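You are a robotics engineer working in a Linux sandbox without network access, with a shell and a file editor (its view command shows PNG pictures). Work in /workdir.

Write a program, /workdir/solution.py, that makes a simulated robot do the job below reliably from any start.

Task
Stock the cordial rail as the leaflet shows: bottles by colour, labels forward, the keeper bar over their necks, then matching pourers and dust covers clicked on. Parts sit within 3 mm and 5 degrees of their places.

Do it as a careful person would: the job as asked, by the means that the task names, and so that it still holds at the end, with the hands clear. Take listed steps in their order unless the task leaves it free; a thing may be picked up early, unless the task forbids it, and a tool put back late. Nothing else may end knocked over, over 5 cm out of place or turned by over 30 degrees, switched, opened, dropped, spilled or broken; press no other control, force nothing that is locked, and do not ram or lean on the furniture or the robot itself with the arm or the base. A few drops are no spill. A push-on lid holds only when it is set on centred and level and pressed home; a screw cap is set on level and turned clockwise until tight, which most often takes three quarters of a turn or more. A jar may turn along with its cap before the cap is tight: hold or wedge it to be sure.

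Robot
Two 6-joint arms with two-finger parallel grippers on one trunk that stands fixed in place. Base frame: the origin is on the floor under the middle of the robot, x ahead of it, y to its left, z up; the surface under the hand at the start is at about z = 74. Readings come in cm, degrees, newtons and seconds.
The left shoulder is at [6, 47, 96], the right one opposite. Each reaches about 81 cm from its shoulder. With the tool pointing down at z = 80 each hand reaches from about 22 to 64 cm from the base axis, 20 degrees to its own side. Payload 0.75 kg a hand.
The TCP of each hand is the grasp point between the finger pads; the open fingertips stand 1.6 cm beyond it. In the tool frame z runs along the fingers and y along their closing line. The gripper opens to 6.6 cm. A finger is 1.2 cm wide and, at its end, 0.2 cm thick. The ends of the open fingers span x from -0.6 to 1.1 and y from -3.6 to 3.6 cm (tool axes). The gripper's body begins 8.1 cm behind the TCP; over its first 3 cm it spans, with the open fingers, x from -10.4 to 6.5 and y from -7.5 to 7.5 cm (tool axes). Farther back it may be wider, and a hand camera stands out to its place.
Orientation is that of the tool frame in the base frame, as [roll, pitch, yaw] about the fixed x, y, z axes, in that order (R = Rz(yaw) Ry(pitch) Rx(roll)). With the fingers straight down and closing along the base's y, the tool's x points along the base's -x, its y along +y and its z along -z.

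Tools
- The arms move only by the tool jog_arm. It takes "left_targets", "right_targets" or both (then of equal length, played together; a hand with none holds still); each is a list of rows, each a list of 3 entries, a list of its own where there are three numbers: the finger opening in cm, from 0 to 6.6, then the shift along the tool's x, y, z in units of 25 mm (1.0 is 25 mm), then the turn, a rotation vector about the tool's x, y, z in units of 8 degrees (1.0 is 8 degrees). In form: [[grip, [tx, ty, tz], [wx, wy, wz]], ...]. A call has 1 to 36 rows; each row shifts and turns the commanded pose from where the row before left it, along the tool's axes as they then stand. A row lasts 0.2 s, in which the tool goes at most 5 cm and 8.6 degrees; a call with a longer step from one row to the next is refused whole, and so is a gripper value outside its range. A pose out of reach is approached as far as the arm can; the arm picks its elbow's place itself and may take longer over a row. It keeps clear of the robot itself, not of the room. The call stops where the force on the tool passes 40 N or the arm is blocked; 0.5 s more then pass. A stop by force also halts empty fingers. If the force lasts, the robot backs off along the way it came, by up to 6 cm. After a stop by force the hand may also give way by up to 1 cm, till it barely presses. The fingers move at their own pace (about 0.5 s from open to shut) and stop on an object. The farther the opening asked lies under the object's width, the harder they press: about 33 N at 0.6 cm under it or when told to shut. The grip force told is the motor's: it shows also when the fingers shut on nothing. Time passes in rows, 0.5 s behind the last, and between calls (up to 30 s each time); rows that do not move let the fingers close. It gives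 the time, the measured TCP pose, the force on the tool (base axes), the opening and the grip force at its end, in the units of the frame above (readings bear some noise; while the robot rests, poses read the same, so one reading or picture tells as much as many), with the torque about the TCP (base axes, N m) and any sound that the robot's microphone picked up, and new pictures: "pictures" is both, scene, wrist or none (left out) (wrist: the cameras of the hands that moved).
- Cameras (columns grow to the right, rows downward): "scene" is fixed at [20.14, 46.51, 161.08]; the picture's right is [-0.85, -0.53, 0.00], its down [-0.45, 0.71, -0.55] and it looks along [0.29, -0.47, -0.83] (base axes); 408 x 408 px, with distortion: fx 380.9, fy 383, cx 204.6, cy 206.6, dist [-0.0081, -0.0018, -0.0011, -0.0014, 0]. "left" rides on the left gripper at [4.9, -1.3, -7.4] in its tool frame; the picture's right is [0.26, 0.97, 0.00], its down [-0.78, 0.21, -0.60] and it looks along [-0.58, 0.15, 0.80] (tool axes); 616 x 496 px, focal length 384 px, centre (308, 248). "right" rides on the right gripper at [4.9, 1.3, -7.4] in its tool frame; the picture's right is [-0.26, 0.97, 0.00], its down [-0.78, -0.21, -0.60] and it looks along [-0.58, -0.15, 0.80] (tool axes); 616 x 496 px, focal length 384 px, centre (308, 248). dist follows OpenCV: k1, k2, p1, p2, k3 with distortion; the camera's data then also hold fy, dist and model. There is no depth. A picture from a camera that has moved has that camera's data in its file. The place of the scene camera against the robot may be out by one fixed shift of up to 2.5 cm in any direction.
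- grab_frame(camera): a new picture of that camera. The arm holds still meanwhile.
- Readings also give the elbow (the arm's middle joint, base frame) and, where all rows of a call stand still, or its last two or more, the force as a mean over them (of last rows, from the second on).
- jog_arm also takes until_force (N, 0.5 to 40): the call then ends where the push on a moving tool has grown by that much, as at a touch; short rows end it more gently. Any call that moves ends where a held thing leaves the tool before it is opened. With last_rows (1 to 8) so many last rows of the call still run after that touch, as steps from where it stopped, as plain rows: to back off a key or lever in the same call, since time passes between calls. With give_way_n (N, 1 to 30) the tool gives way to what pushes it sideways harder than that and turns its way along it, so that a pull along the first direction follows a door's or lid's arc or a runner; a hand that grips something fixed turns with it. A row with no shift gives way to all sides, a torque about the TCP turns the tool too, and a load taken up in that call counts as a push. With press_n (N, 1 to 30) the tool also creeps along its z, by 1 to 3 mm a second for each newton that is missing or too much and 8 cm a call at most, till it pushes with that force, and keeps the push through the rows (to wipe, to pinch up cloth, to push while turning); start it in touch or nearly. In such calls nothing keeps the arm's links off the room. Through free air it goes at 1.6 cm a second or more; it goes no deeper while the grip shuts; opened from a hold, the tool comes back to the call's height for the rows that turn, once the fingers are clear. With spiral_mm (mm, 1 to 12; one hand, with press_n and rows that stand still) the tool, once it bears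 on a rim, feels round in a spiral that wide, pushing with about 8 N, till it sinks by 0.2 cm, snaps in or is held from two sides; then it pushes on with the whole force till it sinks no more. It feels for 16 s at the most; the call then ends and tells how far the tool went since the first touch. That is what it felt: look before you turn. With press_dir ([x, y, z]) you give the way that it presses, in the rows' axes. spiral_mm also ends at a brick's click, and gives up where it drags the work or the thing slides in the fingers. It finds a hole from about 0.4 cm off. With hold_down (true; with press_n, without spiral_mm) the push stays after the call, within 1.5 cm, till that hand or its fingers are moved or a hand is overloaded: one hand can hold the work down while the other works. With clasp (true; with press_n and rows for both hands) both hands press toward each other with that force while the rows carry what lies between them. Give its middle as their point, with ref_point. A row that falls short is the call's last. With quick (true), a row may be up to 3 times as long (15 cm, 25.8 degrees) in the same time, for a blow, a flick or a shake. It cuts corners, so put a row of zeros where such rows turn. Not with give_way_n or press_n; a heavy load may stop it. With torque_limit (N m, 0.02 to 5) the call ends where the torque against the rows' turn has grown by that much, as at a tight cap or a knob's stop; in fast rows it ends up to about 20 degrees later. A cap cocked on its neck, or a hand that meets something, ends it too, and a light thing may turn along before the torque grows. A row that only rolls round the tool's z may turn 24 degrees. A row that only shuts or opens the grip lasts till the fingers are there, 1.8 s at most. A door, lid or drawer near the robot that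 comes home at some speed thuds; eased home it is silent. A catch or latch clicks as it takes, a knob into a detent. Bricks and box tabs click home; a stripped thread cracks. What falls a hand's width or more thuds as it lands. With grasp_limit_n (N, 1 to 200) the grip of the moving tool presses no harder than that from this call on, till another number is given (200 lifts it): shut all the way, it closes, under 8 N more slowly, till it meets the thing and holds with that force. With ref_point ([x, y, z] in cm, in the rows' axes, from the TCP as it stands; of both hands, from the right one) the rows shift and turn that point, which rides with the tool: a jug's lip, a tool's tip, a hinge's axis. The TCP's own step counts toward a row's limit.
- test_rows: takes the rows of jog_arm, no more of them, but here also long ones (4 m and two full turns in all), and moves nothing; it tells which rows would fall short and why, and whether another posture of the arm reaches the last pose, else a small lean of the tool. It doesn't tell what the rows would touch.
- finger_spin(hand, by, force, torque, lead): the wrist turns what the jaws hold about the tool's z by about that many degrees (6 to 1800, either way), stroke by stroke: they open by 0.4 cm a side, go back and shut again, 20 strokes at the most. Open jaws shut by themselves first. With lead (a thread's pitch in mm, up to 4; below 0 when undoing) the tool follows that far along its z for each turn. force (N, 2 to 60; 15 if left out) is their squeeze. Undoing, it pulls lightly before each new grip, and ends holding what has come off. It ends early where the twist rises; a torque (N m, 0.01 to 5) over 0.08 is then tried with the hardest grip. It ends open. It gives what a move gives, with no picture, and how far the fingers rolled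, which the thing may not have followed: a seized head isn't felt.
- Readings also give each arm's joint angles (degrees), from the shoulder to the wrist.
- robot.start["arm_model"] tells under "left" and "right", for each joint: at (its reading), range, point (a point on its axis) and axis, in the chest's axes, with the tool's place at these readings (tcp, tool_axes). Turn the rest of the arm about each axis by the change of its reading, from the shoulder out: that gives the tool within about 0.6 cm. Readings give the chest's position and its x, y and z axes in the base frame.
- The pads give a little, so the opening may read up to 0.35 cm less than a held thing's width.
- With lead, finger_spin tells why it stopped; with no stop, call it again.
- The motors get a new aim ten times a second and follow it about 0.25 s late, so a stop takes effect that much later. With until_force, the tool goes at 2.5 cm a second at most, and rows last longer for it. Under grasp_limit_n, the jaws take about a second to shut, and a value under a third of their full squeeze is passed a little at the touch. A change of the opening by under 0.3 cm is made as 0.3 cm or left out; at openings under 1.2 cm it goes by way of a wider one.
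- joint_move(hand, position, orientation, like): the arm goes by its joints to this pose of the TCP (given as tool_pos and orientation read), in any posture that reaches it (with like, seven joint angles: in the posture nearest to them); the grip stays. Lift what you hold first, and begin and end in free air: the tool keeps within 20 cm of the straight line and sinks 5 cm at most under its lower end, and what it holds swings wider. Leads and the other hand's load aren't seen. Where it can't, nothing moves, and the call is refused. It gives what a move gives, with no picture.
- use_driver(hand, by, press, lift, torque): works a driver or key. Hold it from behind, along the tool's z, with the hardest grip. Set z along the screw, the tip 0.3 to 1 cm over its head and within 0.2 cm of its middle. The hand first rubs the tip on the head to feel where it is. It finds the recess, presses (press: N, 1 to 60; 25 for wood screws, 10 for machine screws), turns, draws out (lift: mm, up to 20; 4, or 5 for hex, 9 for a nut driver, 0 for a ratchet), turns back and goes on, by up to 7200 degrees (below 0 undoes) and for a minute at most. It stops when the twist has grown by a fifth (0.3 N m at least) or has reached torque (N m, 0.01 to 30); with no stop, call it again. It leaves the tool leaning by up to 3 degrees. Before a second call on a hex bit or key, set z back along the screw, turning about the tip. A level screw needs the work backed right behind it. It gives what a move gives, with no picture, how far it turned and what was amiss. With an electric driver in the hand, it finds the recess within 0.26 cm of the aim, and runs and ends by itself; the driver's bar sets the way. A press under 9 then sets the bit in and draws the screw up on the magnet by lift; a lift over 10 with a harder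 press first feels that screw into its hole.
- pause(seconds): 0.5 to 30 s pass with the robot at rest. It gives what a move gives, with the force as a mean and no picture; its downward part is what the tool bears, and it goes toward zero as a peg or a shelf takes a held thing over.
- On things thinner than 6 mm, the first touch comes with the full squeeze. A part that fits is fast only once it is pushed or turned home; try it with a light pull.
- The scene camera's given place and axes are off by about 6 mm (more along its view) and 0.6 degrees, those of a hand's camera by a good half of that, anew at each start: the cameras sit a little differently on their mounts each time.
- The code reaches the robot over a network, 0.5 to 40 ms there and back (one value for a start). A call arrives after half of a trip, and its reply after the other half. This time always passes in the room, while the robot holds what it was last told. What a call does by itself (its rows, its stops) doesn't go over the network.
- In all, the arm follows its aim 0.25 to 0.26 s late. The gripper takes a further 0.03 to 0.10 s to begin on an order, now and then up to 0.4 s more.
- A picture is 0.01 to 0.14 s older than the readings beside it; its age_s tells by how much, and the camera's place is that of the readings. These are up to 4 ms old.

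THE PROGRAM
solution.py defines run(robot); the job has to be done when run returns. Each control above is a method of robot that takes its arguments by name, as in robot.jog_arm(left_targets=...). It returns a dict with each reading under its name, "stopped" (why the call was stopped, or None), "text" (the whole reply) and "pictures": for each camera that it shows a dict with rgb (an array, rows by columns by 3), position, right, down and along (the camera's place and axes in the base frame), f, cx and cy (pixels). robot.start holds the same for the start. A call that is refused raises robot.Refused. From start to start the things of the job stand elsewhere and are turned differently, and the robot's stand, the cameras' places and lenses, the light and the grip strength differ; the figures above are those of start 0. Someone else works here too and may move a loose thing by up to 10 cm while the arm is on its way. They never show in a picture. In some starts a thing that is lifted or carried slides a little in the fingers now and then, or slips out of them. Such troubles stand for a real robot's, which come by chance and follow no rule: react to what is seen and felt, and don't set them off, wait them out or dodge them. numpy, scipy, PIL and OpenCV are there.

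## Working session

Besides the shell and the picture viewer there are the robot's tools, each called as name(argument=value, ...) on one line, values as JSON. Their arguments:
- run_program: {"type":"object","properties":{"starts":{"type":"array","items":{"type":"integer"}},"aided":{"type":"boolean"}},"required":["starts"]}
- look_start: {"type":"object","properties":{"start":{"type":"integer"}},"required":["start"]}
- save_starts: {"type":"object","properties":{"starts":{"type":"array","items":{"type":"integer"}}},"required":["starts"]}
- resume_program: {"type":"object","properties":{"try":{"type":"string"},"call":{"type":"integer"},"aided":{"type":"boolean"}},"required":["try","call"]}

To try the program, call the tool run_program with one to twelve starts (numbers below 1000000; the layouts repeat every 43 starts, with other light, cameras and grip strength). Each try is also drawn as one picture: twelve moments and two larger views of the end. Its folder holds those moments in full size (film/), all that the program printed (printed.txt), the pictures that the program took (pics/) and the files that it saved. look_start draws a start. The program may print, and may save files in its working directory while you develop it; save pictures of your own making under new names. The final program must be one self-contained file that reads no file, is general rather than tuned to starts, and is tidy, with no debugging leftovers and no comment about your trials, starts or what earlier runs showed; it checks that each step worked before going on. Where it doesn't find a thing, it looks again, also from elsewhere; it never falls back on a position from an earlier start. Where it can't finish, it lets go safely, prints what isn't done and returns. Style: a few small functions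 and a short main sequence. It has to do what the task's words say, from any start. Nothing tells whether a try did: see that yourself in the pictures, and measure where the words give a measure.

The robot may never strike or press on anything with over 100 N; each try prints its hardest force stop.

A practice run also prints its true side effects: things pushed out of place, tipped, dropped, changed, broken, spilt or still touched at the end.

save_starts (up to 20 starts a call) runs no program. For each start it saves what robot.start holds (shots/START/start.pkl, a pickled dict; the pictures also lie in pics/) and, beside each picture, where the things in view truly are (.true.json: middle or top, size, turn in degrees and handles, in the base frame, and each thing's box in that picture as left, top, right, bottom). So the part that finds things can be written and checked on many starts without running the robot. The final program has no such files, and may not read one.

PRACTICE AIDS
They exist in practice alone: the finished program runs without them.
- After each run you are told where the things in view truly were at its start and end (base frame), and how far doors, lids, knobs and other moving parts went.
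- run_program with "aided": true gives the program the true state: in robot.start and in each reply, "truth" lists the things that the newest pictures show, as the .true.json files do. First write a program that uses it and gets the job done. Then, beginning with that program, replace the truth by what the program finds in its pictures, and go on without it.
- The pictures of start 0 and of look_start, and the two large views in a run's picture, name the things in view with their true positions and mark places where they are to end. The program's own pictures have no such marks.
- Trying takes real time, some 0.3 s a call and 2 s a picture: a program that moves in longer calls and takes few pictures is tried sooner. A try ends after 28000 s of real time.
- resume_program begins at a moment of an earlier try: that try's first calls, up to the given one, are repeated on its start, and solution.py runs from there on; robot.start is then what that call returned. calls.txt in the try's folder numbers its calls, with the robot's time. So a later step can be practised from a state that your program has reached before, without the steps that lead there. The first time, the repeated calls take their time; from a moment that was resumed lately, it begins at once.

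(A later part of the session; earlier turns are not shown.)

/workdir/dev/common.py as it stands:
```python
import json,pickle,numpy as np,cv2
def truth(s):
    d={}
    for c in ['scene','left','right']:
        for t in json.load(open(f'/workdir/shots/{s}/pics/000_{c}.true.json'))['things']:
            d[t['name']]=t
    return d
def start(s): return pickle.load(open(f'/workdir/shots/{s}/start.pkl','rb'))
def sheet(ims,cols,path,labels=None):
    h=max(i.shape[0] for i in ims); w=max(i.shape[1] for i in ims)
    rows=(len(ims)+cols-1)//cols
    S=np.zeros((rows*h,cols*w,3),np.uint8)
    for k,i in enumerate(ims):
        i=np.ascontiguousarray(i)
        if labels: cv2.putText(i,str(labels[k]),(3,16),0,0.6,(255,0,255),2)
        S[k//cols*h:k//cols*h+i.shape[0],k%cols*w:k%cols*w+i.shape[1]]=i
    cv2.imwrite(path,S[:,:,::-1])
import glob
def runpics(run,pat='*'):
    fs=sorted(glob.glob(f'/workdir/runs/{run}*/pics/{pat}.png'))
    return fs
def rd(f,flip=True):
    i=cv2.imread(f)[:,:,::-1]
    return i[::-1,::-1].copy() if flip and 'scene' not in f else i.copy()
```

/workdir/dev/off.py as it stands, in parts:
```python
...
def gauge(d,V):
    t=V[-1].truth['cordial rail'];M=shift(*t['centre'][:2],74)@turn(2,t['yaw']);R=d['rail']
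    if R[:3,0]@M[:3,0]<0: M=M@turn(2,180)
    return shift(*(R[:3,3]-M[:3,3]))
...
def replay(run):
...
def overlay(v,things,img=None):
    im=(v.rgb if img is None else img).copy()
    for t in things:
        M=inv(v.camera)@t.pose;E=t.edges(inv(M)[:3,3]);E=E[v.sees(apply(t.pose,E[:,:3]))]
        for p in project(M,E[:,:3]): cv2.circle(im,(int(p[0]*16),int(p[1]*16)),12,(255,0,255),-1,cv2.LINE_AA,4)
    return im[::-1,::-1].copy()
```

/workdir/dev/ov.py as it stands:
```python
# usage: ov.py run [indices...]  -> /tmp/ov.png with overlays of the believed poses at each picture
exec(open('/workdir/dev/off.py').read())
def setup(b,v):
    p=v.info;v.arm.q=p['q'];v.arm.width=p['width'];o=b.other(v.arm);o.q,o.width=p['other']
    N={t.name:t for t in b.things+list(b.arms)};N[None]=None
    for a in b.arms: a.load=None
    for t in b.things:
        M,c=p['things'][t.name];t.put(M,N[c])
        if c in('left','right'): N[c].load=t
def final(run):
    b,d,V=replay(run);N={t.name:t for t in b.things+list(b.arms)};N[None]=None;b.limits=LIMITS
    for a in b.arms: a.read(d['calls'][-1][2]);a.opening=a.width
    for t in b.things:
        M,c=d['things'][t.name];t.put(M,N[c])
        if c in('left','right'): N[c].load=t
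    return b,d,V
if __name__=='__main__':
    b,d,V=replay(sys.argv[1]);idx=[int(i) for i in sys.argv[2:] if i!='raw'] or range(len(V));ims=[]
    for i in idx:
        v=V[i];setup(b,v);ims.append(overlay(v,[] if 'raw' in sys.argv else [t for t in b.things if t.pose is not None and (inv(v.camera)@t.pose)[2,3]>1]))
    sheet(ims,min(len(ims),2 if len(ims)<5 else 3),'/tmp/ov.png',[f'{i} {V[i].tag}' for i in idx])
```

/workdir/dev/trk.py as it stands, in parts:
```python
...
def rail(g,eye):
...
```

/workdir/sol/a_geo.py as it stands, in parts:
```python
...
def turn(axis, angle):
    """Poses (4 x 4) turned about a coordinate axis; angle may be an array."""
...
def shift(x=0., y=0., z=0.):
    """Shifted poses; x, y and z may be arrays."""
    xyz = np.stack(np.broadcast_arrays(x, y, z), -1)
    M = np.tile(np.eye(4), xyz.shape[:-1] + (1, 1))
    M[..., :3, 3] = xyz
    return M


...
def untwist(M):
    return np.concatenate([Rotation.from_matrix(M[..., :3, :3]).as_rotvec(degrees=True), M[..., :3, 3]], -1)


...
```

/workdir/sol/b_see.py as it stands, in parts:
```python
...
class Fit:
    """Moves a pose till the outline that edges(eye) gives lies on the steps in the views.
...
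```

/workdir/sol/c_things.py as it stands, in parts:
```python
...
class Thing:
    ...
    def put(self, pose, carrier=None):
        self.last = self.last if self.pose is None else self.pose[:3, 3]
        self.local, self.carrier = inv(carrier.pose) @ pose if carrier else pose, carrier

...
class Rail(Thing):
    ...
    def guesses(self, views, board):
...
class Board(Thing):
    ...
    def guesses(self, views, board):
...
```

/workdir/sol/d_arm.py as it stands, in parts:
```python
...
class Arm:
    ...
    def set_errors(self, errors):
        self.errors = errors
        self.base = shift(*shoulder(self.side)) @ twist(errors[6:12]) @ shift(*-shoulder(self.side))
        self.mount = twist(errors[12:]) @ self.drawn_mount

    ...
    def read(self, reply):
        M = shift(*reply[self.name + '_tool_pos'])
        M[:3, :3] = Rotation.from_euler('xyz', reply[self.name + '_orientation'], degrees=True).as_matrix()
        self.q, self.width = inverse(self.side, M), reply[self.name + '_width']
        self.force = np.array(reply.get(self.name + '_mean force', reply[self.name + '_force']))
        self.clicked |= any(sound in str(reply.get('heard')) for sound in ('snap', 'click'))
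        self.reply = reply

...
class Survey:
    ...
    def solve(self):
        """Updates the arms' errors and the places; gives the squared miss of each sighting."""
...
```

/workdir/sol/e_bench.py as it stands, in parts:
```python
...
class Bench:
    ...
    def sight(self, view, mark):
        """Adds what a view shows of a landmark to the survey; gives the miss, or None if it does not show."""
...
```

View /workdir/runs/036_start0/film.png

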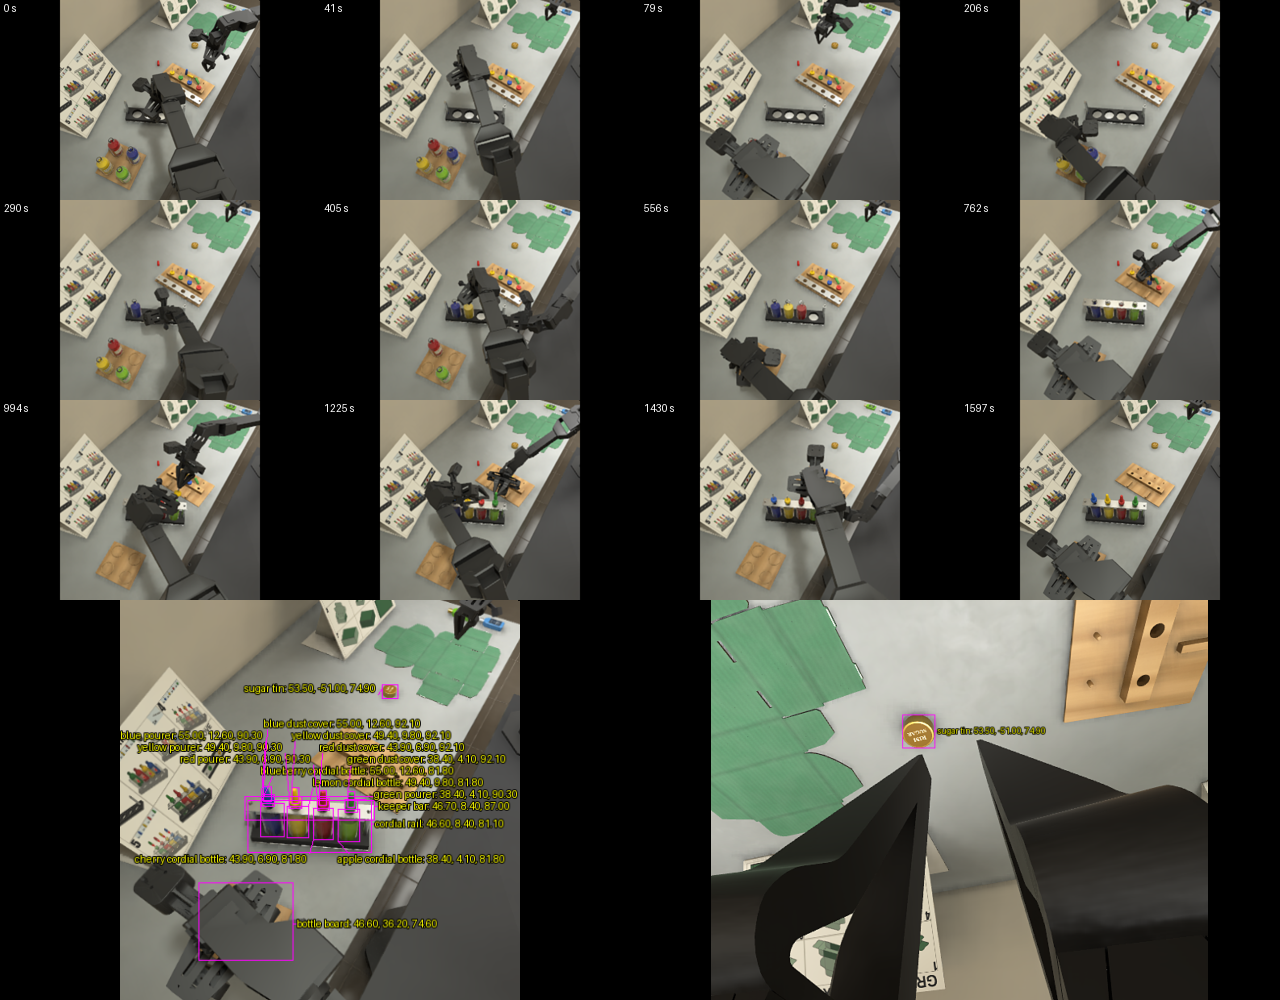

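```bash
cd /workdir; cat > dev/lg.sh <<'E'
#!/bin/bash
# lg.sh run from to [v]: log lines between two call numbers
awk -v a=$2 -v b=$3 -F'[][]' '/^\[/{n=$2} n>=a&&n<=b' /workdir/runs/$1/out.txt | grep -v 'SNAP\|^seat:\|DONE recover\|DONE release' | if [ "$4" = v ]; then cat; elif [ "$4" = q ]; then grep -v '^\[[0-9]*\]   '; else grep -v '^\[[0-9]*\]      ' | awk '!(/ fit /&&/move \[ ?-?0\.(0[0-9]?)? +-?0\.(0[0-9]?)? +-?0\.(0[0-9]?)? *\]/)'; fi | sed 's/  */ /g; s/\[ /[/g; s/ \]/]/g' | cut -c1-${W:-190}
E
chmod +x dev/lg.sh; dev/lg.sh 036_start24 422 880
```

```text
[425] DONE locate yellow bottle [44.07 16.64 81.89] yaw -179.8 tilt 0.3 truth ([44.1, 16.4, 81.8], -178.0, 0) t 907
[425] ROUTE yellow bottle 0.2 left w 2.0 3.6 3.6 tilt 6 cam under at [-0.19 0.15 13.6] -> tilt 6 cam under at [-0.19 0.15 13.6] cpu 0.4
[443] DONE pick yellow bottle [43.97 16.59 96.38] yaw 179.7 tilt 0.8 truth ([44.1, 16.3, 96.3], -179.0, 1) t 932
[457] DONE carry yellow bottle [43.95 16.66 86.08] yaw -177.8 tilt 0.5 truth ([44.1, 16.4, 85.9], -177.0, 2) t 945
[463] anchor 129 0.77 [-0.41 -0.29 0.23 0.04 -0.08 -0.08] cam [17.77 13.91 94.1]
[463] anchor 121 0.82 [-0.08 0.03 -0.03 0.05 0.04 0.01] cam [48.99 1.08 91.73]
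[463] fit yellow bottle 119 0.81 turn [-1.23 -1.22 30.08] move [0.26 0.01 -0.2] pic 84
[463] FAIL aim the yellow bottle has slid in the fingers
[480] DONE put_down yellow bottle [41.61 4.5 80.93] yaw 145.7 tilt 0.1 truth ([41.4, 4.3, 81.0], 115.0, 0) t 989
[486] DONE locate blue bottle [39.99 27.64 81.87] yaw -85.5 tilt 0.3 truth ([40.0, 27.5, 81.8], -86.0, 0) t 1002
[486] ROUTE blue bottle 0.2 left w 2.0 3.6 3.6 tilt 2 cam under at [-0.22 0.18 13.6] -> tilt 2 cam under at [-0.22 0.18 13.6] cpu 0.2
[489] fit blue bottle 126 0.95 turn [-0.18 -0.35 0.01] move [0.05 0. 0.11] pic 87
[504] DONE pick blue bottle [39.97 27.78 96.42] yaw -85.3 tilt 0.5 truth ([40.1, 27.6, 96.2], -86.0, 1) t 1029
[518] DONE carry blue bottle [37.85 16.32 85.42] yaw -177.6 tilt 0.2 truth ([37.9, 16.1, 85.3], -178.0, 1) t 1047
[527] anchor 113 0.71 [0.01 -0.13 0.09 0.05 -0.06 -0.14] cam [22.33 1.39 93.67]
[527] anchor 93 0.85 [0.33 0.06 -0.46 0.04 0. -0.07] cam [52.37 -0.76 95.27]
[527] anchor 46 0.69 [-0.06 -0.14 0.34 -0.01 -0.05 -0.08] cam [19.16 9.63 93.62]
[527] fit blue bottle 165 0.83 turn [0.05 0.44 11.97] move [-0.26 0.08 -0.09] pic 91
[535] anchor 42 0.65 [-0.06 -0.11 0.38 0.02 -0.05 -0.04] cam [19.4 9.64 93.49]
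[535] anchor 82 0.8 [0.42 0.16 -0.58 -0.04 0.09 -0.01] cam [52.34 -0.8 95.47]
[535] anchor 121 0.71 [0.24 -0.28 0.41 0.19 0.05 0.03] cam [22.43 1.54 94.05]
[535] fit blue bottle 139 0.96 turn [-0.23 0.03 10.03] move [0.02 -0.15 0.] pic 94
[544] anchor 119 0.69 [0.2 -0.34 0.41 0.21 0.04 0.01] cam [22.32 1.56 94.]
[544] anchor 77 0.78 [0.23 0.2 -0.46 -0.02 0.07 0.02] cam [52.09 -0.76 95.12]
[544] anchor 43 0.68 [-0.22 -0.1 0.45 0.06 -0.07 -0.02] cam [19.4 9.7 93.82]
[544] fit blue bottle 164 0.83 turn [0.35 0.12 11.7] move [-0.06 0.13 -0.21] pic 97
[550] DONE aim blue bottle [37.89 16.37 84.44] yaw -177.9 tilt 0.2 truth ([38.1, 16.0, 84.1], 145.0, 1) t 1147
[561] DONE insert blue bottle [37.82 16.36 82.16] yaw -177.9 tilt 0.3 truth ([38.0, 16.1, 81.8], 145.0, 0) t 1160
[572] anchor 236 0.61 [0.22 -0.43 -0.47 0.04 0.14 -0.16] cam [46.35 30.72 91.06]
[572] anchor 233 0.61 [0.13 0.07 0.11 -0.07 -0.04 -0.04] cam [27.16 31.91 88.92]
[572] fit blue bottle 130 0.61 turn [-0.33 0.25 1.25] move [0.1 -0.09 -0.23] pic 99
[572] DONE check_seat blue bottle [37.94 16.31 81.92] yaw -176.7 tilt 0.7 truth ([38.0, 16.1, 81.8], 145.0, 0) miss [0.6 -0.36 1.05 -0.01 0.19 0.02] t 1175
[576] DONE locate green bottle [56.51 17.17 82.03] yaw -175.6 tilt 0.6 truth ([56.5, 16.8, 81.8], -175.0, 0) t 1186
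[576] ROUTE green bottle 0.8 left w 2.0 3.6 3.6 tilt 20 cam under at [-0.1 0.06 13.59] -> tilt 21 cam under at [-0.1 0.06 13.59] cpu 0.2
[579] fit green bottle 99 0.96 turn [-0.08 0.21 0.06] move [-0.07 -0.07 -0.1] pic 102
[594] DONE pick green bottle [56.49 17.1 96.8] yaw -175.8 tilt 0.2 truth ([56.6, 16.9, 96.7], -175.0, 0) t 1217
[608] DONE carry green bottle [56.45 17.01 86.12] yaw -178.1 tilt 0.6 truth ([56.5, 16.7, 86.0], -177.0, 1) t 1236
[614] anchor 65 0.82 [-0.1 0.15 0.18 0.23 0.05 0.09] cam [37.37 4.76 93.31]
[614] anchor 177 0.69 [0.27 0.27 -0.4 0.02 -0.01 -0.02] cam [58.89 -0.16 91.55]
[614] fit green bottle 84 0.82 turn [1.54 0.32 2.92] move [-0.15 0.09 -0.25] pic 105
[616] DONE aim green bottle [56.45 17.2 84.37] yaw -177.7 tilt 0.1 truth ([56.6, 17.0, 84.5], -180.0, 2) t 1262
[629] DONE insert green bottle [56.6 17.02 81.74] yaw -177.8 tilt 0.4 truth ([56.6, 16.9, 81.9], -179.0, 1) t 1275
[640] anchor 291 0.66 [-0.18 0.28 0.2 -0. 0.02 0.08] cam [50.33 34. 88.32]
[640] anchor 224 0.67 [-0.19 0.3 0.08 0.23 0.08 -0.02] cam [67.17 30.11 90.68]
[640] DONE check_seat green bottle [56.61 17. 81.76] yaw -177.8 tilt 0.4 truth ([56.5, 16.8, 81.8], -179.0, 0) miss [0.3 0.18 -0.14 -0.16 0.21 -0.14] t 1291
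[644] DONE locate yellow bottle [41.42 4.55 81.03] yaw 70.6 tilt 0.2 truth ([41.4, 4.3, 81.0], 115.0, 0) t 1302
[644] ROUTE yellow bottle 0.5 left w 2.0 3.6 3.6 tilt 10 cam over at [0.37 0.1 13.49] -> tilt 11 cam over at [0.37 0.1 13.49] cpu 0.2
[664] DONE pick yellow bottle [41.18 4.52 95.81] yaw 70.1 tilt 0.2 truth ([41.1, 4.4, 93.8], 117.0, 1) t 1328
[679] DONE carry yellow bottle [44.02 16.66 85.54] yaw -177.9 tilt 0.1 truth ([44.1, 16.4, 83.5], -130.0, 1) t 1355
[685] anchor 85 0.65 [-0.09 -0.25 0.7 0.15 0.02 0.03] cam [22.87 1.65 94.09]
[685] anchor 101 0.7 [0.09 -0.24 0.38 0.02 -0.13 -0.11] cam [47.61 -2.33 91.81]
[685] fit yellow bottle 107 0.62 turn [5.51 -0.32 -118.84] move [0.17 0.27 -0.33] pic 113
[685] FAIL aim the yellow bottle has slid in the fingers
[685] ROUTE yellow bottle 0.5 left w 2.0 0.0 3.6 tilt 11 cam over at [0.06 0.3 13.71] -> tilt 8 cam over at [0.06 0.3 13.71] cpu 0.1
[700] DONE carry yellow bottle [44.1 16.5 85.87] yaw -177.8 tilt 0.7 truth ([44.0, 16.4, 84.2], -9.0, 1) t 1422
[708] anchor 70 0.57 [-0.27 0.32 0.28 -0.17 -0.09 -0.14] cam [33.53 1.44 89.57]
[708] anchor 113 0.66 [0.24 0.2 -0.67 0. -0.04 -0.07] cam [57.25 -5.21 92.12]
[708] anchor 200 0.74 [-0.71 0.15 0.45 0.05 -0.25 0.02] cam [21.66 17.87 108.29]
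[708] fit yellow bottle 147 0.57 turn [0.42 -0.14 -25.81] move [-0.17 0.17 -0.09] pic 116
[708] FAIL aim the yellow bottle has slid in the fingers
[708] ROUTE yellow bottle 0.6 left w 2.0 0.0 3.6 tilt 8 cam over at [-0.28 0.33 13.79] -> tilt 8 cam over at [-0.28 0.33 13.79] cpu 0.1
[723] DONE carry yellow bottle [43.94 16.66 85.66] yaw -177.8 tilt 0.5 truth ([44.1, 16.4, 84.1], 17.0, 1) t 1480
[731] anchor 106 0.74 [-0.22 -0.04 -0.62 0.05 -0.23 -0.08] cam [51.61 -4.07 90.74]
[731] anchor 106 0.72 [-0.06 0.11 0.41 -0.03 -0.06 -0.12] cam [31.39 1.16 91.89]
[731] anchor 265 0.79 [-0.54 0.13 0.06 0.02 -0.11 -0.06] cam [22.3 17.67 106.1]
[731] fit yellow bottle 180 0.67 turn [0.64 -0.13 17.18] move [0.05 0.09 -0.12] pic 119
[731] FAIL aim the yellow bottle has slid in the fingers
[750] DONE put_down yellow bottle [42.54 4.53 82.45] yaw 38.7 tilt 1.1 truth ([42.1, 4.8, 81.0], -143.0, 0) t 1548
[758] fit yellow bottle 271 0.57 turn [-1.13 1.46 178.84] move [-0.52 0.61 -1.2] pic 122
[758] fit yellow bottle 357 0.75 turn [0.19 -0.08 -2.17] move [0.02 -0.06 -0.17] pic 122
[758] DONE locate yellow bottle [42.15 4.98 81.07] yaw -144.8 tilt 0.0 truth ([42.1, 4.8, 81.0], -143.0, 0) t 1574
[758] ROUTE yellow bottle 0.4 left w 2.0 3.6 3.6 tilt 10 cam under at [-0.07 0.19 13.6] -> tilt 10 cam under at [-0.07 0.19 13.6] cpu 0.4
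[761] fit yellow bottle 116 0.95 turn [0.19 0.21 0.] move [-0.07 0.1 0.05] pic 123
[774] DONE pick yellow bottle [42.26 5.09 96.35] yaw -144.3 tilt 0.5 truth ([42.3, 4.9, 96.3], -142.0, 1) t 1598
[788] DONE carry yellow bottle [44.1 16.65 85.73] yaw -177.8 tilt 0.2 truth ([44.1, 16.4, 85.6], -176.0, 0) t 1613
[794] anchor 76 0.68 [-0.06 -0.18 0.5 0.12 0.11 0.06] cam [26.59 0.83 93.48]
[794] anchor 94 0.74 [0.21 0.09 -0.03 0.04 0.03 -0.03] cam [54.14 2.18 90.94]
[794] fit yellow bottle 113 0.94 turn [-0.34 -0.17 -22.34] move [-0.15 -0.01 -0.1] pic 126
[794] FAIL aim the yellow bottle has slid in the fingers
[800] ROUTE yellow bottle 0.1 left w 2.0 0.0 3.6 tilt 10 cam under at [-0.26 0.11 13.72] -> tilt 10 cam under at [-0.26 0.11 13.72] cpu 0.1
[815] DONE carry yellow bottle [44.13 16.52 85.84] yaw -177.7 tilt 0.1 truth ([44.3, 16.3, 85.8], -153.0, 0) t 1666
[823] anchor 101 0.67 [0.15 -0.02 0.74 -0.02 0.01 -0.06] cam [33.8 -1.72 92.]
[823] anchor 124 0.73 [-0.02 0.07 -0.2 0.05 -0.11 -0.06] cam [53.77 -5.85 94.35]
[823] anchor 236 0.82 [-0.49 0.07 -0.01 0.08 -0.16 0.03] cam [21.39 17.5 108.5]
[823] fit yellow bottle 200 0.87 turn [-0.22 0.09 27.1] move [0.04 0.05 -0.17] pic 129
[823] FAIL aim the yellow bottle has slid in the fingers
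[829] ROUTE yellow bottle 0.2 left w 2.0 0.0 3.6 tilt 10 cam under at [-0.07 0.25 13.89] -> tilt 10 cam under at [-0.07 0.25 13.89] cpu 0.1
[844] DONE carry yellow bottle [43.94 16.63 85.54] yaw -177.8 tilt 0.2 truth ([44.0, 16.3, 85.7], 179.0, 0) t 1727
[851] anchor 91 0.72 [-0.06 -0.08 0.79 0. -0.01 -0.09] cam [34.5 3.6 92.26]
[851] anchor 122 0.74 [-0.21 -0.01 -0.81 0.03 -0.02 -0.09] cam [54.25 -2.82 93.04]
[851] fit yellow bottle 102 0.9 turn [0.67 -0.73 -0.01] move [-0.12 -0.15 0.] pic 131
[853] DONE aim yellow bottle [44.07 16.65 84.36] yaw -177.6 tilt 0.2 truth ([44.4, 16.6, 84.5], 180.0, 1) t 1751
[866] DONE insert yellow bottle [43.91 16.57 81.67] yaw -177.7 tilt 0.2 truth ([44.2, 16.5, 81.8], 179.0, 1) t 1763
[877] anchor 388 0.64 [-0.11 0.13 -0.11 -0. -0.03 0.05] cam [54.75 37. 90.2]
[877] anchor 271 0.53 [0.39 0.25 0.08 -0.06 -0.03 0.04] cam [32.28 28.84 90.25]
[877] fit yellow bottle 174 0.84 turn [-0.14 0.02 -2.94] move [0.23 0.11 0.22] pic 133
[877] FAIL check_seat the yellow bottle does not sit right
Not in place: keeper bar, yellow bottle, green pourer, red pourer, yellow pourer, blue pourer, green dust cover, red dust cover, yellow dust cover, blue dust cover
[878] END rail [47.18 16.8 81.12] yaw -177.7 tilt 0.0 truth ([47.2, 16.6, 81.1], -178.0, 0)
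[878] END board [43.47 -13.03 75.32] yaw -5.9 tilt 0.4 truth ([43.4, -13.2, 75.4], -96.0, 0)
[878] END keeper bar [44.22 -6.56 76.29] yaw -6.0 tilt 0.1 truth ([44.1, -6.8, 76.2], -6.0, 0)
[878] END green bottle [56.61 17. 81.76] yaw -177.8 tilt 0.4 truth ([56.5, 16.8, 81.8], -179.0, 0)
[878] END red bottle [50.39 16.78 81.87] yaw -177.9 tilt 0.3 truth ([50.3, 16.6, 81.8], -174.0, 0)
[878] END yellow bottle [44.14 16.7 81.89] yaw 179.4 tilt 0.1 truth ([44.1, 16.5, 81.8], 179.0, 0)
[878] END blue bottle [37.94 16.31 81.92] yaw -176.7 tilt 0.7 truth ([38.0, 16.1, 81.8], 145.0, 0)
[878] END green pourer [46.5 -13.39 78.29] yaw -6.1 tilt 0.2 truth ([46.4, -13.5, 78.3], -96.0, 0)
[878] END red pourer [34.54 -12.06 78.26] yaw -6.1 tilt 0.4 truth ([34.5, -12.2, 78.3], -96.0, 0)
[878] END yellow pourer [67.46 -27.8 75.2] yaw 65.1 tilt 96.0 truth ([67.2, -27.9, 75.3], -51.0, 93)
[878] END blue pourer [40.53 -12.7 78.33] yaw -6.1 tilt 0.3 truth ([40.5, -12.9, 78.3], -96.0, 0)
[878] END green dust cover [33.88 -18.25 76.86] yaw -155.7 tilt 0.2 truth ([33.8, -18.4, 76.9], -96.0, 0)
[878] END red dust cover [54.31 -18.67 75.51] yaw 133.7 tilt 95.2 truth ([54.3, -18.9, 75.5], -51.0, 94)
[878] END yellow dust cover [39.86 -19.06 76.82] yaw 41.0 tilt 3.9 truth ([39.8, -19.1, 76.9], -96.0, 0)
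[878] END blue dust cover [44.79 -17.38 75.58] yaw 101.8 tilt 94.4 truth ([44.7, -17.6, 75.5], -82.0, 94)
[878] real 1781 cpu 194 pics 134
```

```bash
cd /workdir; W=170 dev/lg.sh 036_start13 60 700 | grep -v 'DONE locate\|ROUTE'
```

```text
[79] DONE pick green bottle [40.71 41.03 96.46] yaw -77.6 tilt 0.6 truth ([40.0, 41.6, 96.3], -80.0, 1) t 219
[82] anchor 246 0.93 [0.07 -0.09 0.1 0.14 0. 0.09] cam [31.94 2.28 111.58]
[95] DONE carry green bottle [51.96 3.62 86.13] yaw 97.0 tilt 0.4 truth ([51.7, 4.4, 86.0], 93.0, 0) t 253
[102] anchor 140 0.71 [0.19 -0.21 0.25 0.12 0.07 0.17] cam [36.5 -2.3 91.01]
[102] anchor 78 0.82 [-0.54 0.11 -0.04 0.06 -0.16 0.05] cam [57.72 -14.44 95.11]
[102] fit green bottle NONE 29 0.19 pic 32
[102] FAIL aim the green bottle is not seen in the hand
[112] anchor 216 0.94 [0.05 0.01 0.03 0.08 0.05 0.02] cam [38.15 -5.92 110.16]
[123] FAIL carry something is in the way of the green bottle
[133] anchor 211 0.87 [0.09 -0.05 0.16 0.1 0.03 0.03] cam [41.2 -7.62 109.69]
[146] DONE carry green bottle [51.88 3.56 85.89] yaw 97.1 tilt 0.5 truth ([51.6, 4.3, 85.7], 93.0, 0) t 346
[152] anchor 92 0.66 [-0.1 0.21 -0.19 -0.26 0.11 0.06] cam [46.32 -15.57 90.64]
[152] anchor 72 0.7 [0.03 0.03 -0.13 0.19 -0.05 0.01] cam [35.24 6.13 90.97]
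[152] fit green bottle NONE 11 0.13 pic 36
[152] FAIL aim the green bottle is not seen in the hand
[171] DONE put_down green bottle [38.35 13.23 81.18] yaw -172.9 tilt 0.4 truth ([37.7, 13.8, 81.0], -177.0, 0) t 406
[180] fit red bottle 53 0.76 turn [0.01 0.01 0.] move [0.01 0.01 0.12] pic 39
[195] !! stopped in row 6 (left hand): the held thing left the tool; the commanded pose is now the measured one []
[195] FAIL pick the left arm stopped: stopped in row 6 (left hand): the held thing left the tool; the commanded pose is now the measured one
[202] fit red bottle 294 0.8 NEW [50.93 34.1 74.88] pic 43
[224] DONE pick red bottle [50.84 34.18 96.64] yaw -74.1 tilt 0.4 truth ([50.2, 34.9, 96.4], -75.0, 1) t 504
[227] anchor 177 0.81 [-0. -0.04 0.05 0.12 0.04 0.04] cam [42.76 -0.98 112.59]
[240] DONE carry red bottle [51.07 9.83 85.43] yaw 96.8 tilt 0.2 truth ([50.7, 10.6, 85.3], 96.0, 1) t 534
[249] anchor 80 0.74 [0.1 -0.21 0.23 0.19 0.12 0.05] cam [28.97 8.44 94.47]
[249] anchor 77 0.56 [0.18 0.14 0.12 0.07 0.17 0.2] cam [42.92 -6.34 89.48]
[249] anchor 76 0.77 [0.14 -0.05 0.04 -0. -0.07 0.33] cam [56.23 -6.62 102.23]
[249] fit red bottle NONE 80 0.28 pic 51
[249] FAIL aim the red bottle is not seen in the hand
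[259] anchor 220 0.94 [0.02 0.06 0.05 0.09 0.03 0.03] cam [37.32 -4.21 108.21]
[272] DONE carry red bottle [51.09 9.59 86.01] yaw 96.8 tilt 0.3 truth ([50.7, 10.3, 85.9], 96.0, 0) t 604
[278] anchor 91 0.67 [0.15 0.07 -0.21 0.04 0.15 0.1] cam [32.19 1.09 91.17]
[278] anchor 89 0.7 [0.07 0.09 0.03 0.06 -0.03 -0.02] cam [55.3 -13.08 92.27]
[278] fit red bottle NONE 47 0.3 pic 54
[278] FAIL aim the red bottle is not seen in the hand
[295] DONE put_down red bottle [28.77 7.39 81.23] yaw -176.6 tilt 0.1 truth ([28.2, 7.9, 81.0], -172.0, 0) t 654
[319] DONE pick yellow bottle [49.5 42.53 96.41] yaw -83.3 tilt 0.2 truth ([48.8, 43.2, 96.3], -80.0, 0) t 694
[322] anchor 192 0.92 [-0. 0.04 0. 0.1 -0.02 0.04] cam [47.44 -3.08 107.44]
[335] DONE carry yellow bottle [50.35 16.13 85.85] yaw 96.6 tilt 0.3 truth ([49.9, 16.9, 85.8], 100.0, 0) t 724
[341] anchor 62 0.58 [0.37 0.16 -0.22 0.1 0.17 0.14] cam [38.64 4.68 91.97]
[341] anchor 70 0.65 [-0.1 0.15 0.06 0.02 0.01 -0.02] cam [52.92 -9.36 96.28]
[341] fit yellow bottle 91 0.61 turn [13.64 2.83 4.47] move [-1.85 2.1 0.45] pic 61
[341] FAIL aim the yellow bottle has slid in the fingers
[351] anchor 229 0.91 [-0.02 -0.14 0.09 0.16 -0.07 0.06] cam [36.03 -3.82 110.03]
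[364] DONE carry yellow bottle [50.46 15.77 86.01] yaw 97.2 tilt 0.2 truth ([51.4, 16.0, 85.9], 96.0, 14) t 787
[370] anchor 101 0.86 [0.19 0.1 -0.19 0.07 0.09 0.07] cam [34.89 7.64 95.21]
[370] anchor 105 0.8 [0.05 0.11 -0.01 -0.04 -0.1 0.23] cam [62.39 -6.12 96.65]
[370] fit yellow bottle 96 0.61 turn [-2.98 1.83 2.3] move [-0.21 -0.19 0.33] pic 64
[382] anchor 86 0.76 [0.02 0.05 0.13 -0. -0.08 0.2] cam [62.41 -6.23 95.96]
[382] anchor 91 0.83 [0.11 0.07 -0.14 0.11 0.05 0.05] cam [35.1 7.43 95.39]
[382] fit yellow bottle 113 0.71 turn [-5.36 -0.51 -1.72] move [0.02 -0.25 -0.1] pic 66
[388] anchor 94 0.85 [0.24 0.19 -0.25 0.08 0.07 0.08] cam [35.04 7.51 95.53]
[388] anchor 81 0.77 [0.05 -0. 0.08 -0.01 -0.07 0.21] cam [62.11 -5.78 96.6]
[388] fit yellow bottle 148 0.93 turn [-5.37 -3.5 0.26] move [0.21 -0.39 -0.37] pic 68
[396] DONE aim yellow bottle [50.54 16.02 84.46] yaw 96.8 tilt 0.1 truth ([51.7, 15.4, 84.3], 95.0, 0) t 860
[409] DONE insert yellow bottle [50.48 15.7 81.99] yaw 96.8 tilt 0.4 truth ([51.6, 15.2, 81.8], 95.0, 0) t 873
[420] anchor NONE cam [29.95 27.2 94.47]
[420] anchor NONE cam [63.24 34.13 89.75]
[422] anchor NONE cam [48.89 31.76 112.01]
[429] anchor NONE cam [40.46 33.99 114.7]
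[429] anchor 627 0.71 [-0.09 0.01 -0.12 -0.11 -0.29 0.01] cam [40.46 33.99 114.7]
[429] FAIL check_seat the rail is not where it was
[435] anchor 147 0.72 [-0.1 0.26 -0.34 0.06 0.12 0.05] cam [37.82 -1.68 96.56]
[435] anchor 138 0.6 [0.15 -0.14 0.01 0.11 0.04 0.04] cam [34.76 29.83 95.85]
[435] anchor 195 0.63 [-0.2 -0.01 -0.07 0.06 0.03 -0.08] cam [53.18 30.58 108.52]
[435] fit yellow bottle 199 0.77 turn [0.26 -0.06 -4.08] move [0.01 0.36 -0.06] pic 77
[435] FAIL check_seat the yellow bottle does not sit right
[458] DONE pick blue bottle [41.98 32.78 96.5] yaw -77.9 tilt 0.5 truth ([41.4, 33.3, 96.3], -80.0, 0) t 955
[461] anchor NONE cam [33.45 3.18 112.2]
[468] anchor NONE cam [46.01 -11.94 108.82]
[468] anchor 496 0.8 [-0.04 0.04 -2.14 0.06 -0.36 -0.07] cam [46.01 -11.94 108.82]
[468] FAIL carry the rail has been moved
[472] anchor 183 0.81 [-0.02 0.07 0.17 -0.09 0.05 0.03] cam [53.01 -8.27 111.25]
[485] DONE carry blue bottle [49.63 22.21 86.03] yaw 96.6 tilt 0.3 truth ([49.1, 23.0, 85.9], 95.0, 0) t 1019
[493] anchor NONE cam [56.38 0.58 102.36]
[493] anchor 89 0.57 [-0.33 -0.17 0.2 -0.05 0.16 -0.06] cam [22.59 16. 94.96]
[493] anchor 55 0.75 [-0.06 0.01 0.19 -0.14 0.09 0.16] cam [54.5 3.33 104.41]
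[493] fit blue bottle NONE 68 0.35 pic 89
[493] FAIL aim the blue bottle is not seen in the hand
[497] anchor 176 0.84 [0.03 0.06 0.05 -0.08 0.05 0.03] cam [42.45 6.18 116.53]
[510] DONE carry blue bottle [49.6 22.34 85.87] yaw 97.0 tilt 0.2 truth ([49.1, 23.0, 85.7], 95.0, 0) t 1075
[516] anchor 69 0.82 [-0.37 0.3 0.31 -0.15 0.01 0.29] cam [57.02 2.69 100.86]
[516] anchor 48 0.46 [-0.09 0.1 0.39 -0. 0.41 0.36] cam [29.96 14.48 100.55]
[516] fit blue bottle NONE 27 0.19 pic 92
[516] FAIL aim the blue bottle is not seen in the hand
[532] DONE put_down blue bottle [28.27 18.9 81.18] yaw -74.4 tilt 0.1 truth ([27.7, 19.6, 81.0], -77.0, 0) t 1114
[558] DONE pick green bottle [38.28 13.39 95.44] yaw -175.2 tilt 0.5 truth ([37.8, 14.0, 95.1], -176.0, 1) t 1157
[561] anchor 111 0.93 [-0.08 -0.09 0.03 -0.03 0.08 0.02] cam [58.09 -7.37 110.5]
[574] DONE carry green bottle [51.91 3.82 85.69] yaw 97.0 tilt 0.3 truth ([51.6, 4.6, 85.4], 96.0, 1) t 1185
[580] anchor 68 0.74 [0.29 -0.19 0.51 -0.31 -0.02 0.18] cam [63.77 -12.16 92.17]
[580] anchor 124 0.69 [0.37 0.1 -0.15 -0.16 0.33 0.22] cam [28.49 -6.7 94.58]
[580] fit green bottle 96 0.72 turn [4.89 3.02 1.66] move [-1.61 2.15 -0.16] pic 99
[590] anchor 119 0.7 [0.03 0.14 -0.38 -0.17 0.37 0.22] cam [28.11 -6.9 94.27]
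[590] anchor 62 0.68 [0.05 -0.23 0.35 -0.2 -0.03 0.16] cam [64.08 -12.42 92.52]
[590] fit green bottle 110 0.81 turn [-3.73 -1.98 0.01] move [0.14 -0.4 -0.07] pic 101
[600] anchor 57 0.66 [-0.11 -0.21 -0.04 -0.1 -0. 0.08] cam [63.82 -12.46 91.73]
[600] anchor 130 0.74 [0.45 0.15 -0.3 -0.2 0.33 0.21] cam [28.31 -6.69 95.02]
[600] fit green bottle 124 0.93 turn [0.86 0.71 -0.1] move [-0. 0.22 0.06] pic 103
[608] DONE aim green bottle [51.95 3.92 84.42] yaw 96.9 tilt 0.2 truth ([52.9, 2.9, 84.4], 95.0, 1) t 1269
[622] DONE insert green bottle [52.16 3.69 81.77] yaw 96.8 tilt 0.6 truth ([52.9, 2.9, 81.8], 96.0, 0) t 1282
[635] anchor NONE cam [35.24 16.95 93.12]
[635] anchor NONE cam [35.04 -6.13 90.16]
[635] anchor NONE cam [50.3 20.04 107.25]
[637] anchor NONE cam [38.84 22.45 109.05]
[644] anchor NONE cam [31.05 34.2 107.59]
[644] anchor 514 0.8 [-0.04 -0. -0.23 -0.14 -0.79 0.03] cam [31.05 34.2 107.59]
[644] FAIL check_seat the rail is not where it was
[650] anchor 93 0.85 [0.2 -0.66 0.47 0.13 0.24 0.22] cam [37.05 18.34 93.07]
[650] anchor 95 0.53 [0.22 0.1 -0.29 -0.08 0.45 0.16] cam [33.37 -5.72 89.51]
[650] anchor 93 0.79 [-0.21 -0.03 -1.23 0.14 -0.06 0.08] cam [45.94 16.7 92.92]
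[650] fit green bottle 137 0.81 turn [0.11 0.46 -2.02] move [-0.25 0.25 -0.05] pic 113
[650] DONE check_seat green bottle [53.25 2.24 81.72] yaw 93.7 tilt 0.3 truth ([52.8, 3.0, 81.8], 96.0, 0) miss [-0.03 0.27 -2.07 0.01 -0.02 -0.18] t 1326
[654] fit blue dust cover 122 0.93 turn [1.57 1.1 0.01] move [0.42 -1.13 0.06] pic 115
[654] fit blue dust cover 123 0.94 turn [-2.06 -0.79 0.01] move [0.04 -0.11 0.01] pic 115
[657] fit red bottle 94 0.94 turn [-0.06 0.08 0.01] move [-0.04 -0.05 -0.13] pic 116
[673] !! stopped in row 2 (left hand): the held thing left the tool; the commanded pose is now the measured one []
[673] FAIL pick the left arm stopped: stopped in row 2 (left hand): the held thing left the tool; the commanded pose is now the measured one
[685] fit red bottle 294 0.62 NEW [28.18 7.9 74.32] pic 120
[685] fit red bottle 345 0.78 turn [0.78 0.18 -160.33] move [0.1 0.06 -0.22] pic 120
[692] fit red bottle 87 0.86 turn [-0.1 -0.2 0.02] move [0.17 -0.03 -0.2] pic 123
```

```bash
cd /workdir; python3 dev/ov.py 036_start24 32 33 83 84 90 91
```

```text
(no output)
```

View /tmp/ov.png

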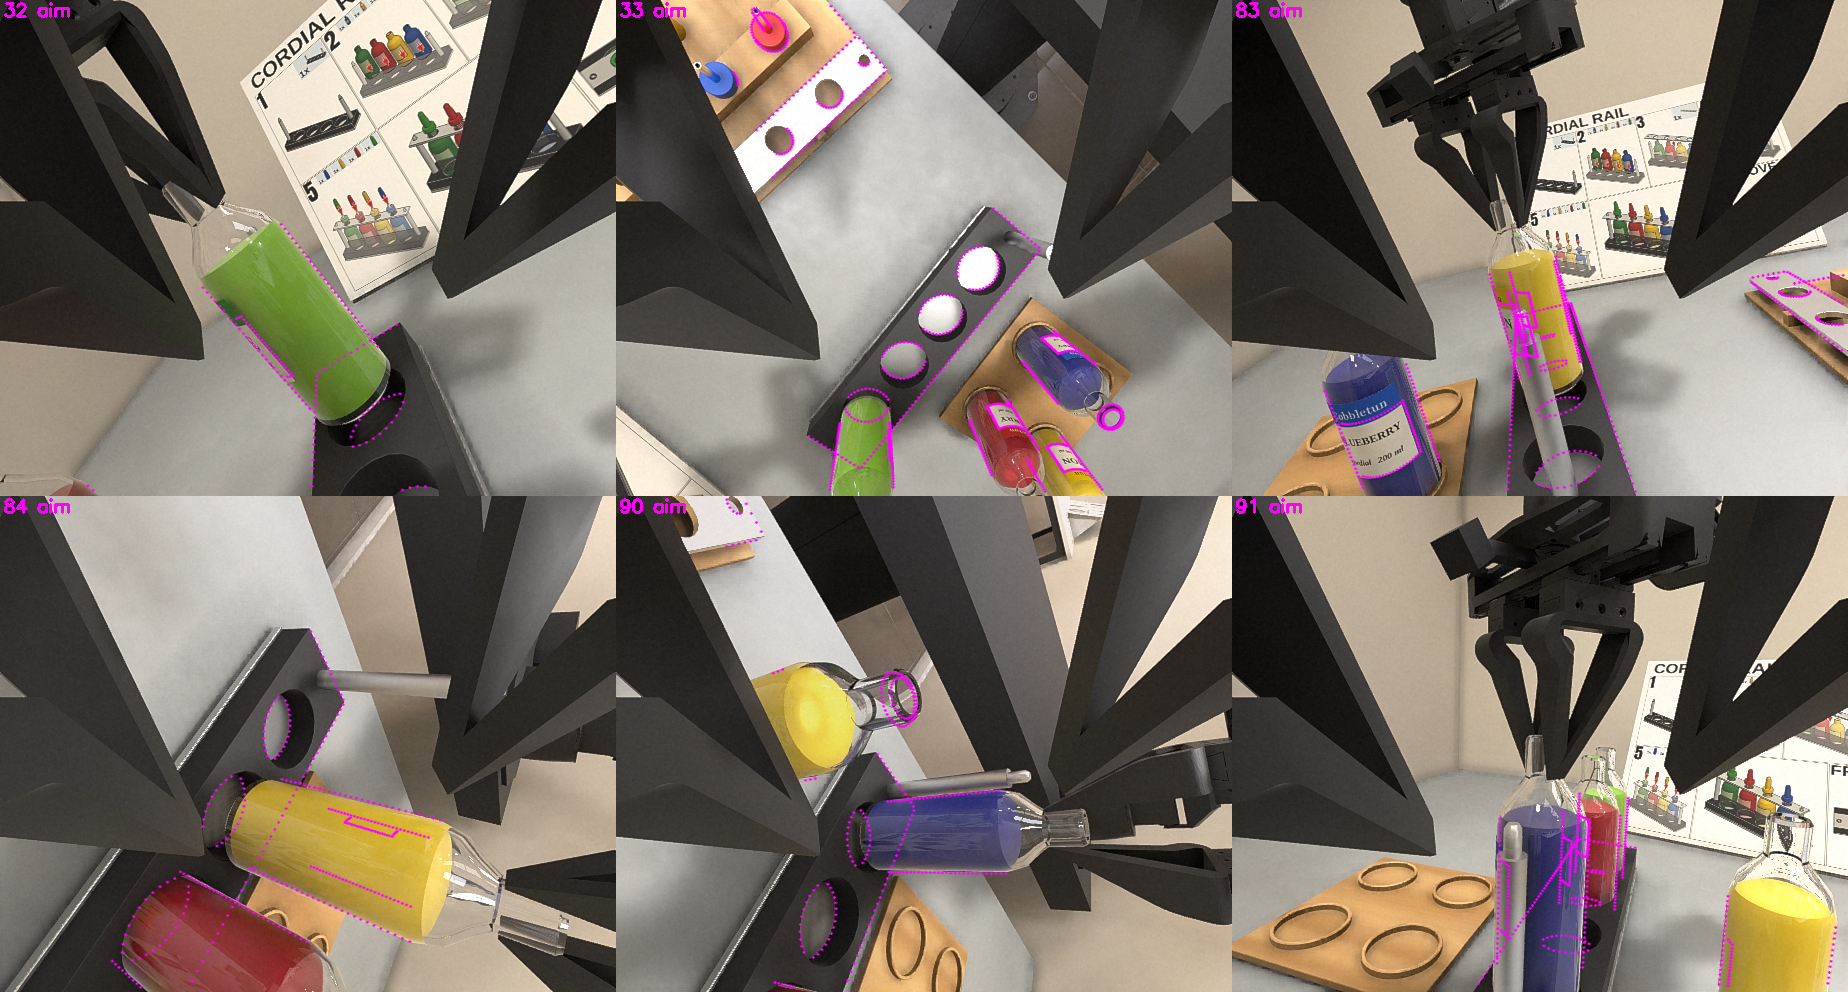

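```bash
cd /workdir; cat > /tmp/r1.py <<'E'
exec(open('/workdir/dev/off.py').read())
b,d,V=replay(sys.argv[1]);print([a.errors for a in b.arms])
for a in b.arms: a.set_errors(np.zeros(18))
for i,v in enumerate(V[:22]):
    mark=b.rail if v.arm is b.left or i>=20 else b.board
    m=b.sight(v,mark);print(i,v.arm.name,mark.name,m and round(m,1),len(b.survey.places),mark.pose is not None and untwist(mark.pose)[2:5],b.left.errors[:6],b.right.errors[:6],v.truth['cordial rail']['centre'])
print(b.survey.solve())
E
python3 /tmp/r1.py 036_start13
```

```text
[array([-0.  ,  0.2 , -0.04,  1.98, -2.2 ,  2.26,  0.  , -0.15,  0.  ,  0.  ,  0.  ,  0.15,  0.17,  0.16, -0.01,  0.  ,  0.21,  0.13]), array([-0.  , -0.05, -0.16,  2.18,  1.51,  1.32,  0.14, -0.03, -0.  ,  0.  , -0.  , -0.04, -0.24,  0.1 ,  0.01,  0.69,  0.21, -0.04])]
0 left rail 0.1 1 [94.89 51.84 11.56] [-0.   -0.21 -0.28  2.45 -1.33  1.28] [0. 0. 0. 0. 0. 0.] [51.9, 12.2, 81.1]
1 left rail 0.3 1 [95.74 52.58 11.48] [ 0.    0.06 -0.33  1.61 -2.18  2.32] [0. 0. 0. 0. 0. 0.] [51.9, 12.2, 81.1]
2 left rail 0.3 1 [95.68 52.31 11.4 ] [-0.   -0.07  0.07  1.86 -2.26  2.2 ] [0. 0. 0. 0. 0. 0.] [51.9, 12.2, 81.1]
3 left rail 0.8 1 [95.75 52.3  11.41] [ 0.    0.05 -0.01  1.96 -2.26  2.21] [0. 0. 0. 0. 0. 0.] [51.9, 12.2, 81.1]
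4 left rail 0.7 1 [95.79 52.29 11.43] [ 0.    0.07 -0.04  1.97 -2.15  2.25] [0. 0. 0. 0. 0. 0.] [51.9, 12.2, 81.1]
5 left rail 0.5 1 [95.78 52.24 11.46] [-0.    0.17 -0.1   1.96 -2.14  2.22] [0. 0. 0. 0. 0. 0.] [51.9, 12.2, 81.1]
6 left rail 1.5 1 [95.79 52.26 11.45] [-0.    0.24 -0.08  1.98 -2.18  2.23] [0. 0. 0. 0. 0. 0.] [51.9, 12.2, 81.1]
7 left rail 2.9 1 [95.83 52.26 11.44] [-0.    0.26 -0.06  1.98 -2.2   2.27] [0. 0. 0. 0. 0. 0.] [51.9, 12.2, 81.1]
8 left rail 2.1 1 [95.82 52.26 11.45] [-0.    0.21 -0.04  1.98 -2.2   2.25] [0. 0. 0. 0. 0. 0.] [51.9, 12.2, 81.1]
9 left rail 0.4 1 [95.83 52.25 11.45] [-0.    0.2  -0.04  1.98 -2.2   2.26] [0. 0. 0. 0. 0. 0.] [51.9, 12.2, 81.1]
10 right board 0.0 2 [ -2.71  46.21 -20.31] [-0.    0.2  -0.04  1.98 -2.2   2.26] [-0.    0.01  0.01  2.1   0.17  1.83] [51.9, 12.2, 81.1]
11 right board 2.0 2 [ -2.24  45.52 -20.02] [-0.    0.2  -0.04  1.98 -2.2   2.26] [ 0.   -0.88  0.5   2.32  1.18  1.41] [51.9, 12.2, 81.1]
12 right board 6.8 2 [ -2.27  45.57 -20.15] [-0.    0.2  -0.04  1.98 -2.2   2.26] [ 0.   -0.68  0.38  2.28  1.37  1.43] [51.9, 12.2, 81.1]
13 right board 0.7 2 [ -2.15  45.52 -20.13] [-0.    0.2  -0.04  1.98 -2.2   2.26] [ 0.   -0.69  0.39  2.26  1.48  1.26] [51.9, 12.2, 81.1]
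14 right board 0.1 2 [ -2.16  45.54 -20.13] [-0.    0.2  -0.04  1.98 -2.2   2.26] [ 0.   -0.68  0.38  2.24  1.46  1.28] [51.9, 12.2, 81.1]
15 right board 1.8 2 [ -2.13  45.56 -20.11] [-0.    0.2  -0.04  1.98 -2.2   2.26] [-0.   -0.8   0.38  2.31  1.48  1.22] [51.9, 12.2, 81.1]
16 right board 8.6 2 [ -1.81  45.56 -20.06] [-0.    0.2  -0.04  1.98 -2.2   2.26] [ 0.   -0.46 -0.02  2.18  1.58  1.  ] [51.9, 12.2, 81.1]
17 right board 1.2 2 [ -1.96  45.58 -20.05] [-0.    0.2  -0.04  1.98 -2.2   2.26] [ 0.   -0.52  0.07  2.2   1.53  1.13] [51.9, 12.2, 81.1]
18 right board 9.6 2 [ -1.99  45.61 -20.  ] [-0.    0.2  -0.04  1.98 -2.2   2.26] [ 0.   -0.35 -0.05  2.17  1.53  1.21] [51.9, 12.2, 81.1]
19 right board 7.2 2 [ -1.89  45.62 -20.02] [-0.    0.2  -0.04  1.98 -2.2   2.26] [ 0.   -0.24 -0.07  2.16  1.51  1.11] [51.9, 12.2, 81.1]
20 right rail 213.0 3 [98.75 49.44 14.11] [-0.    0.2  -0.04  1.98 -2.2   2.26] [-0.    0.09 -0.21  2.16  1.5   1.23] [51.9, 12.2, 81.1]
21 right rail 0.6 4 [96.93 50.83 12.9 ] [-0.    0.2  -0.04  1.98 -2.2   2.26] [-0.   -0.05 -0.16  2.18  1.51  1.32] [51.9, 12.2, 81.1]
[  0.61   2.05   1.6    2.     2.67   1.22   1.19   3.43   2.43   0.42  30.52   0.74   8.21   2.47   0.98  24.51   4.34   3.32  13.39   7.15 258.94   0.57]
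```

```bash
cd /workdir; cat > /tmp/r2.py <<'E'
exec(open('/workdir/dev/off.py').read())
b,d,V=replay(sys.argv[1])
b.rail.put(shift(52.25,11.45,74)@turn(2,95.83));ims=[]
for v in V[20:22]:
    for g,sp,r in [(b.rail.pose,[1,1,1,.5,.5,.5],11),(b.rail.pose,[3,3,3,1.5,1.5,1.5],22),(b.rail.guesses([v],b.board)[0],[3,3,3,1.5,1.5,1.5],22),(b.rail.guesses([v],b.board)[0],[.5,.5,3,1.5,1.5,.4],22)]:
        f=Fit([v],b.rail.edges,g,sp,r);print(f.count,round(f.share,2),untwist(g)[2:5],untwist(f.pose))
    ims.append(overlay(v,[b.rail]))
sheet(ims,2,'/tmp/ov.png',['20','21'])
E
python3 /tmp/r2.py 036_start13
```

```text
18 0.09 [95.83 52.25 11.45] [-0.17  0.   96.04 52.14 11.61 74.36]
127 0.63 [95.83 52.25 11.45] [-0.98 -1.29 96.97 51.17 11.7  75.39]
179 0.82 [96. 51. 13.] [-1.3   1.79 97.2  50.9  12.73 74.82]
196 0.95 [96. 51. 13.] [-0.29  0.13 97.03 50.84 12.96 74.22]
21 0.12 [95.83 52.25 11.45] [-0.61  0.29 96.21 51.78 11.71 74.03]
171 0.98 [95.83 52.25 11.45] [-0.06  0.   96.86 50.78 12.92 74.08]
171 0.98 [96. 50. 13.] [-0.06  0.01 96.86 50.78 12.92 74.08]
171 0.98 [96. 50. 13.] [-0.05  0.01 96.87 50.78 12.92 74.07]
```

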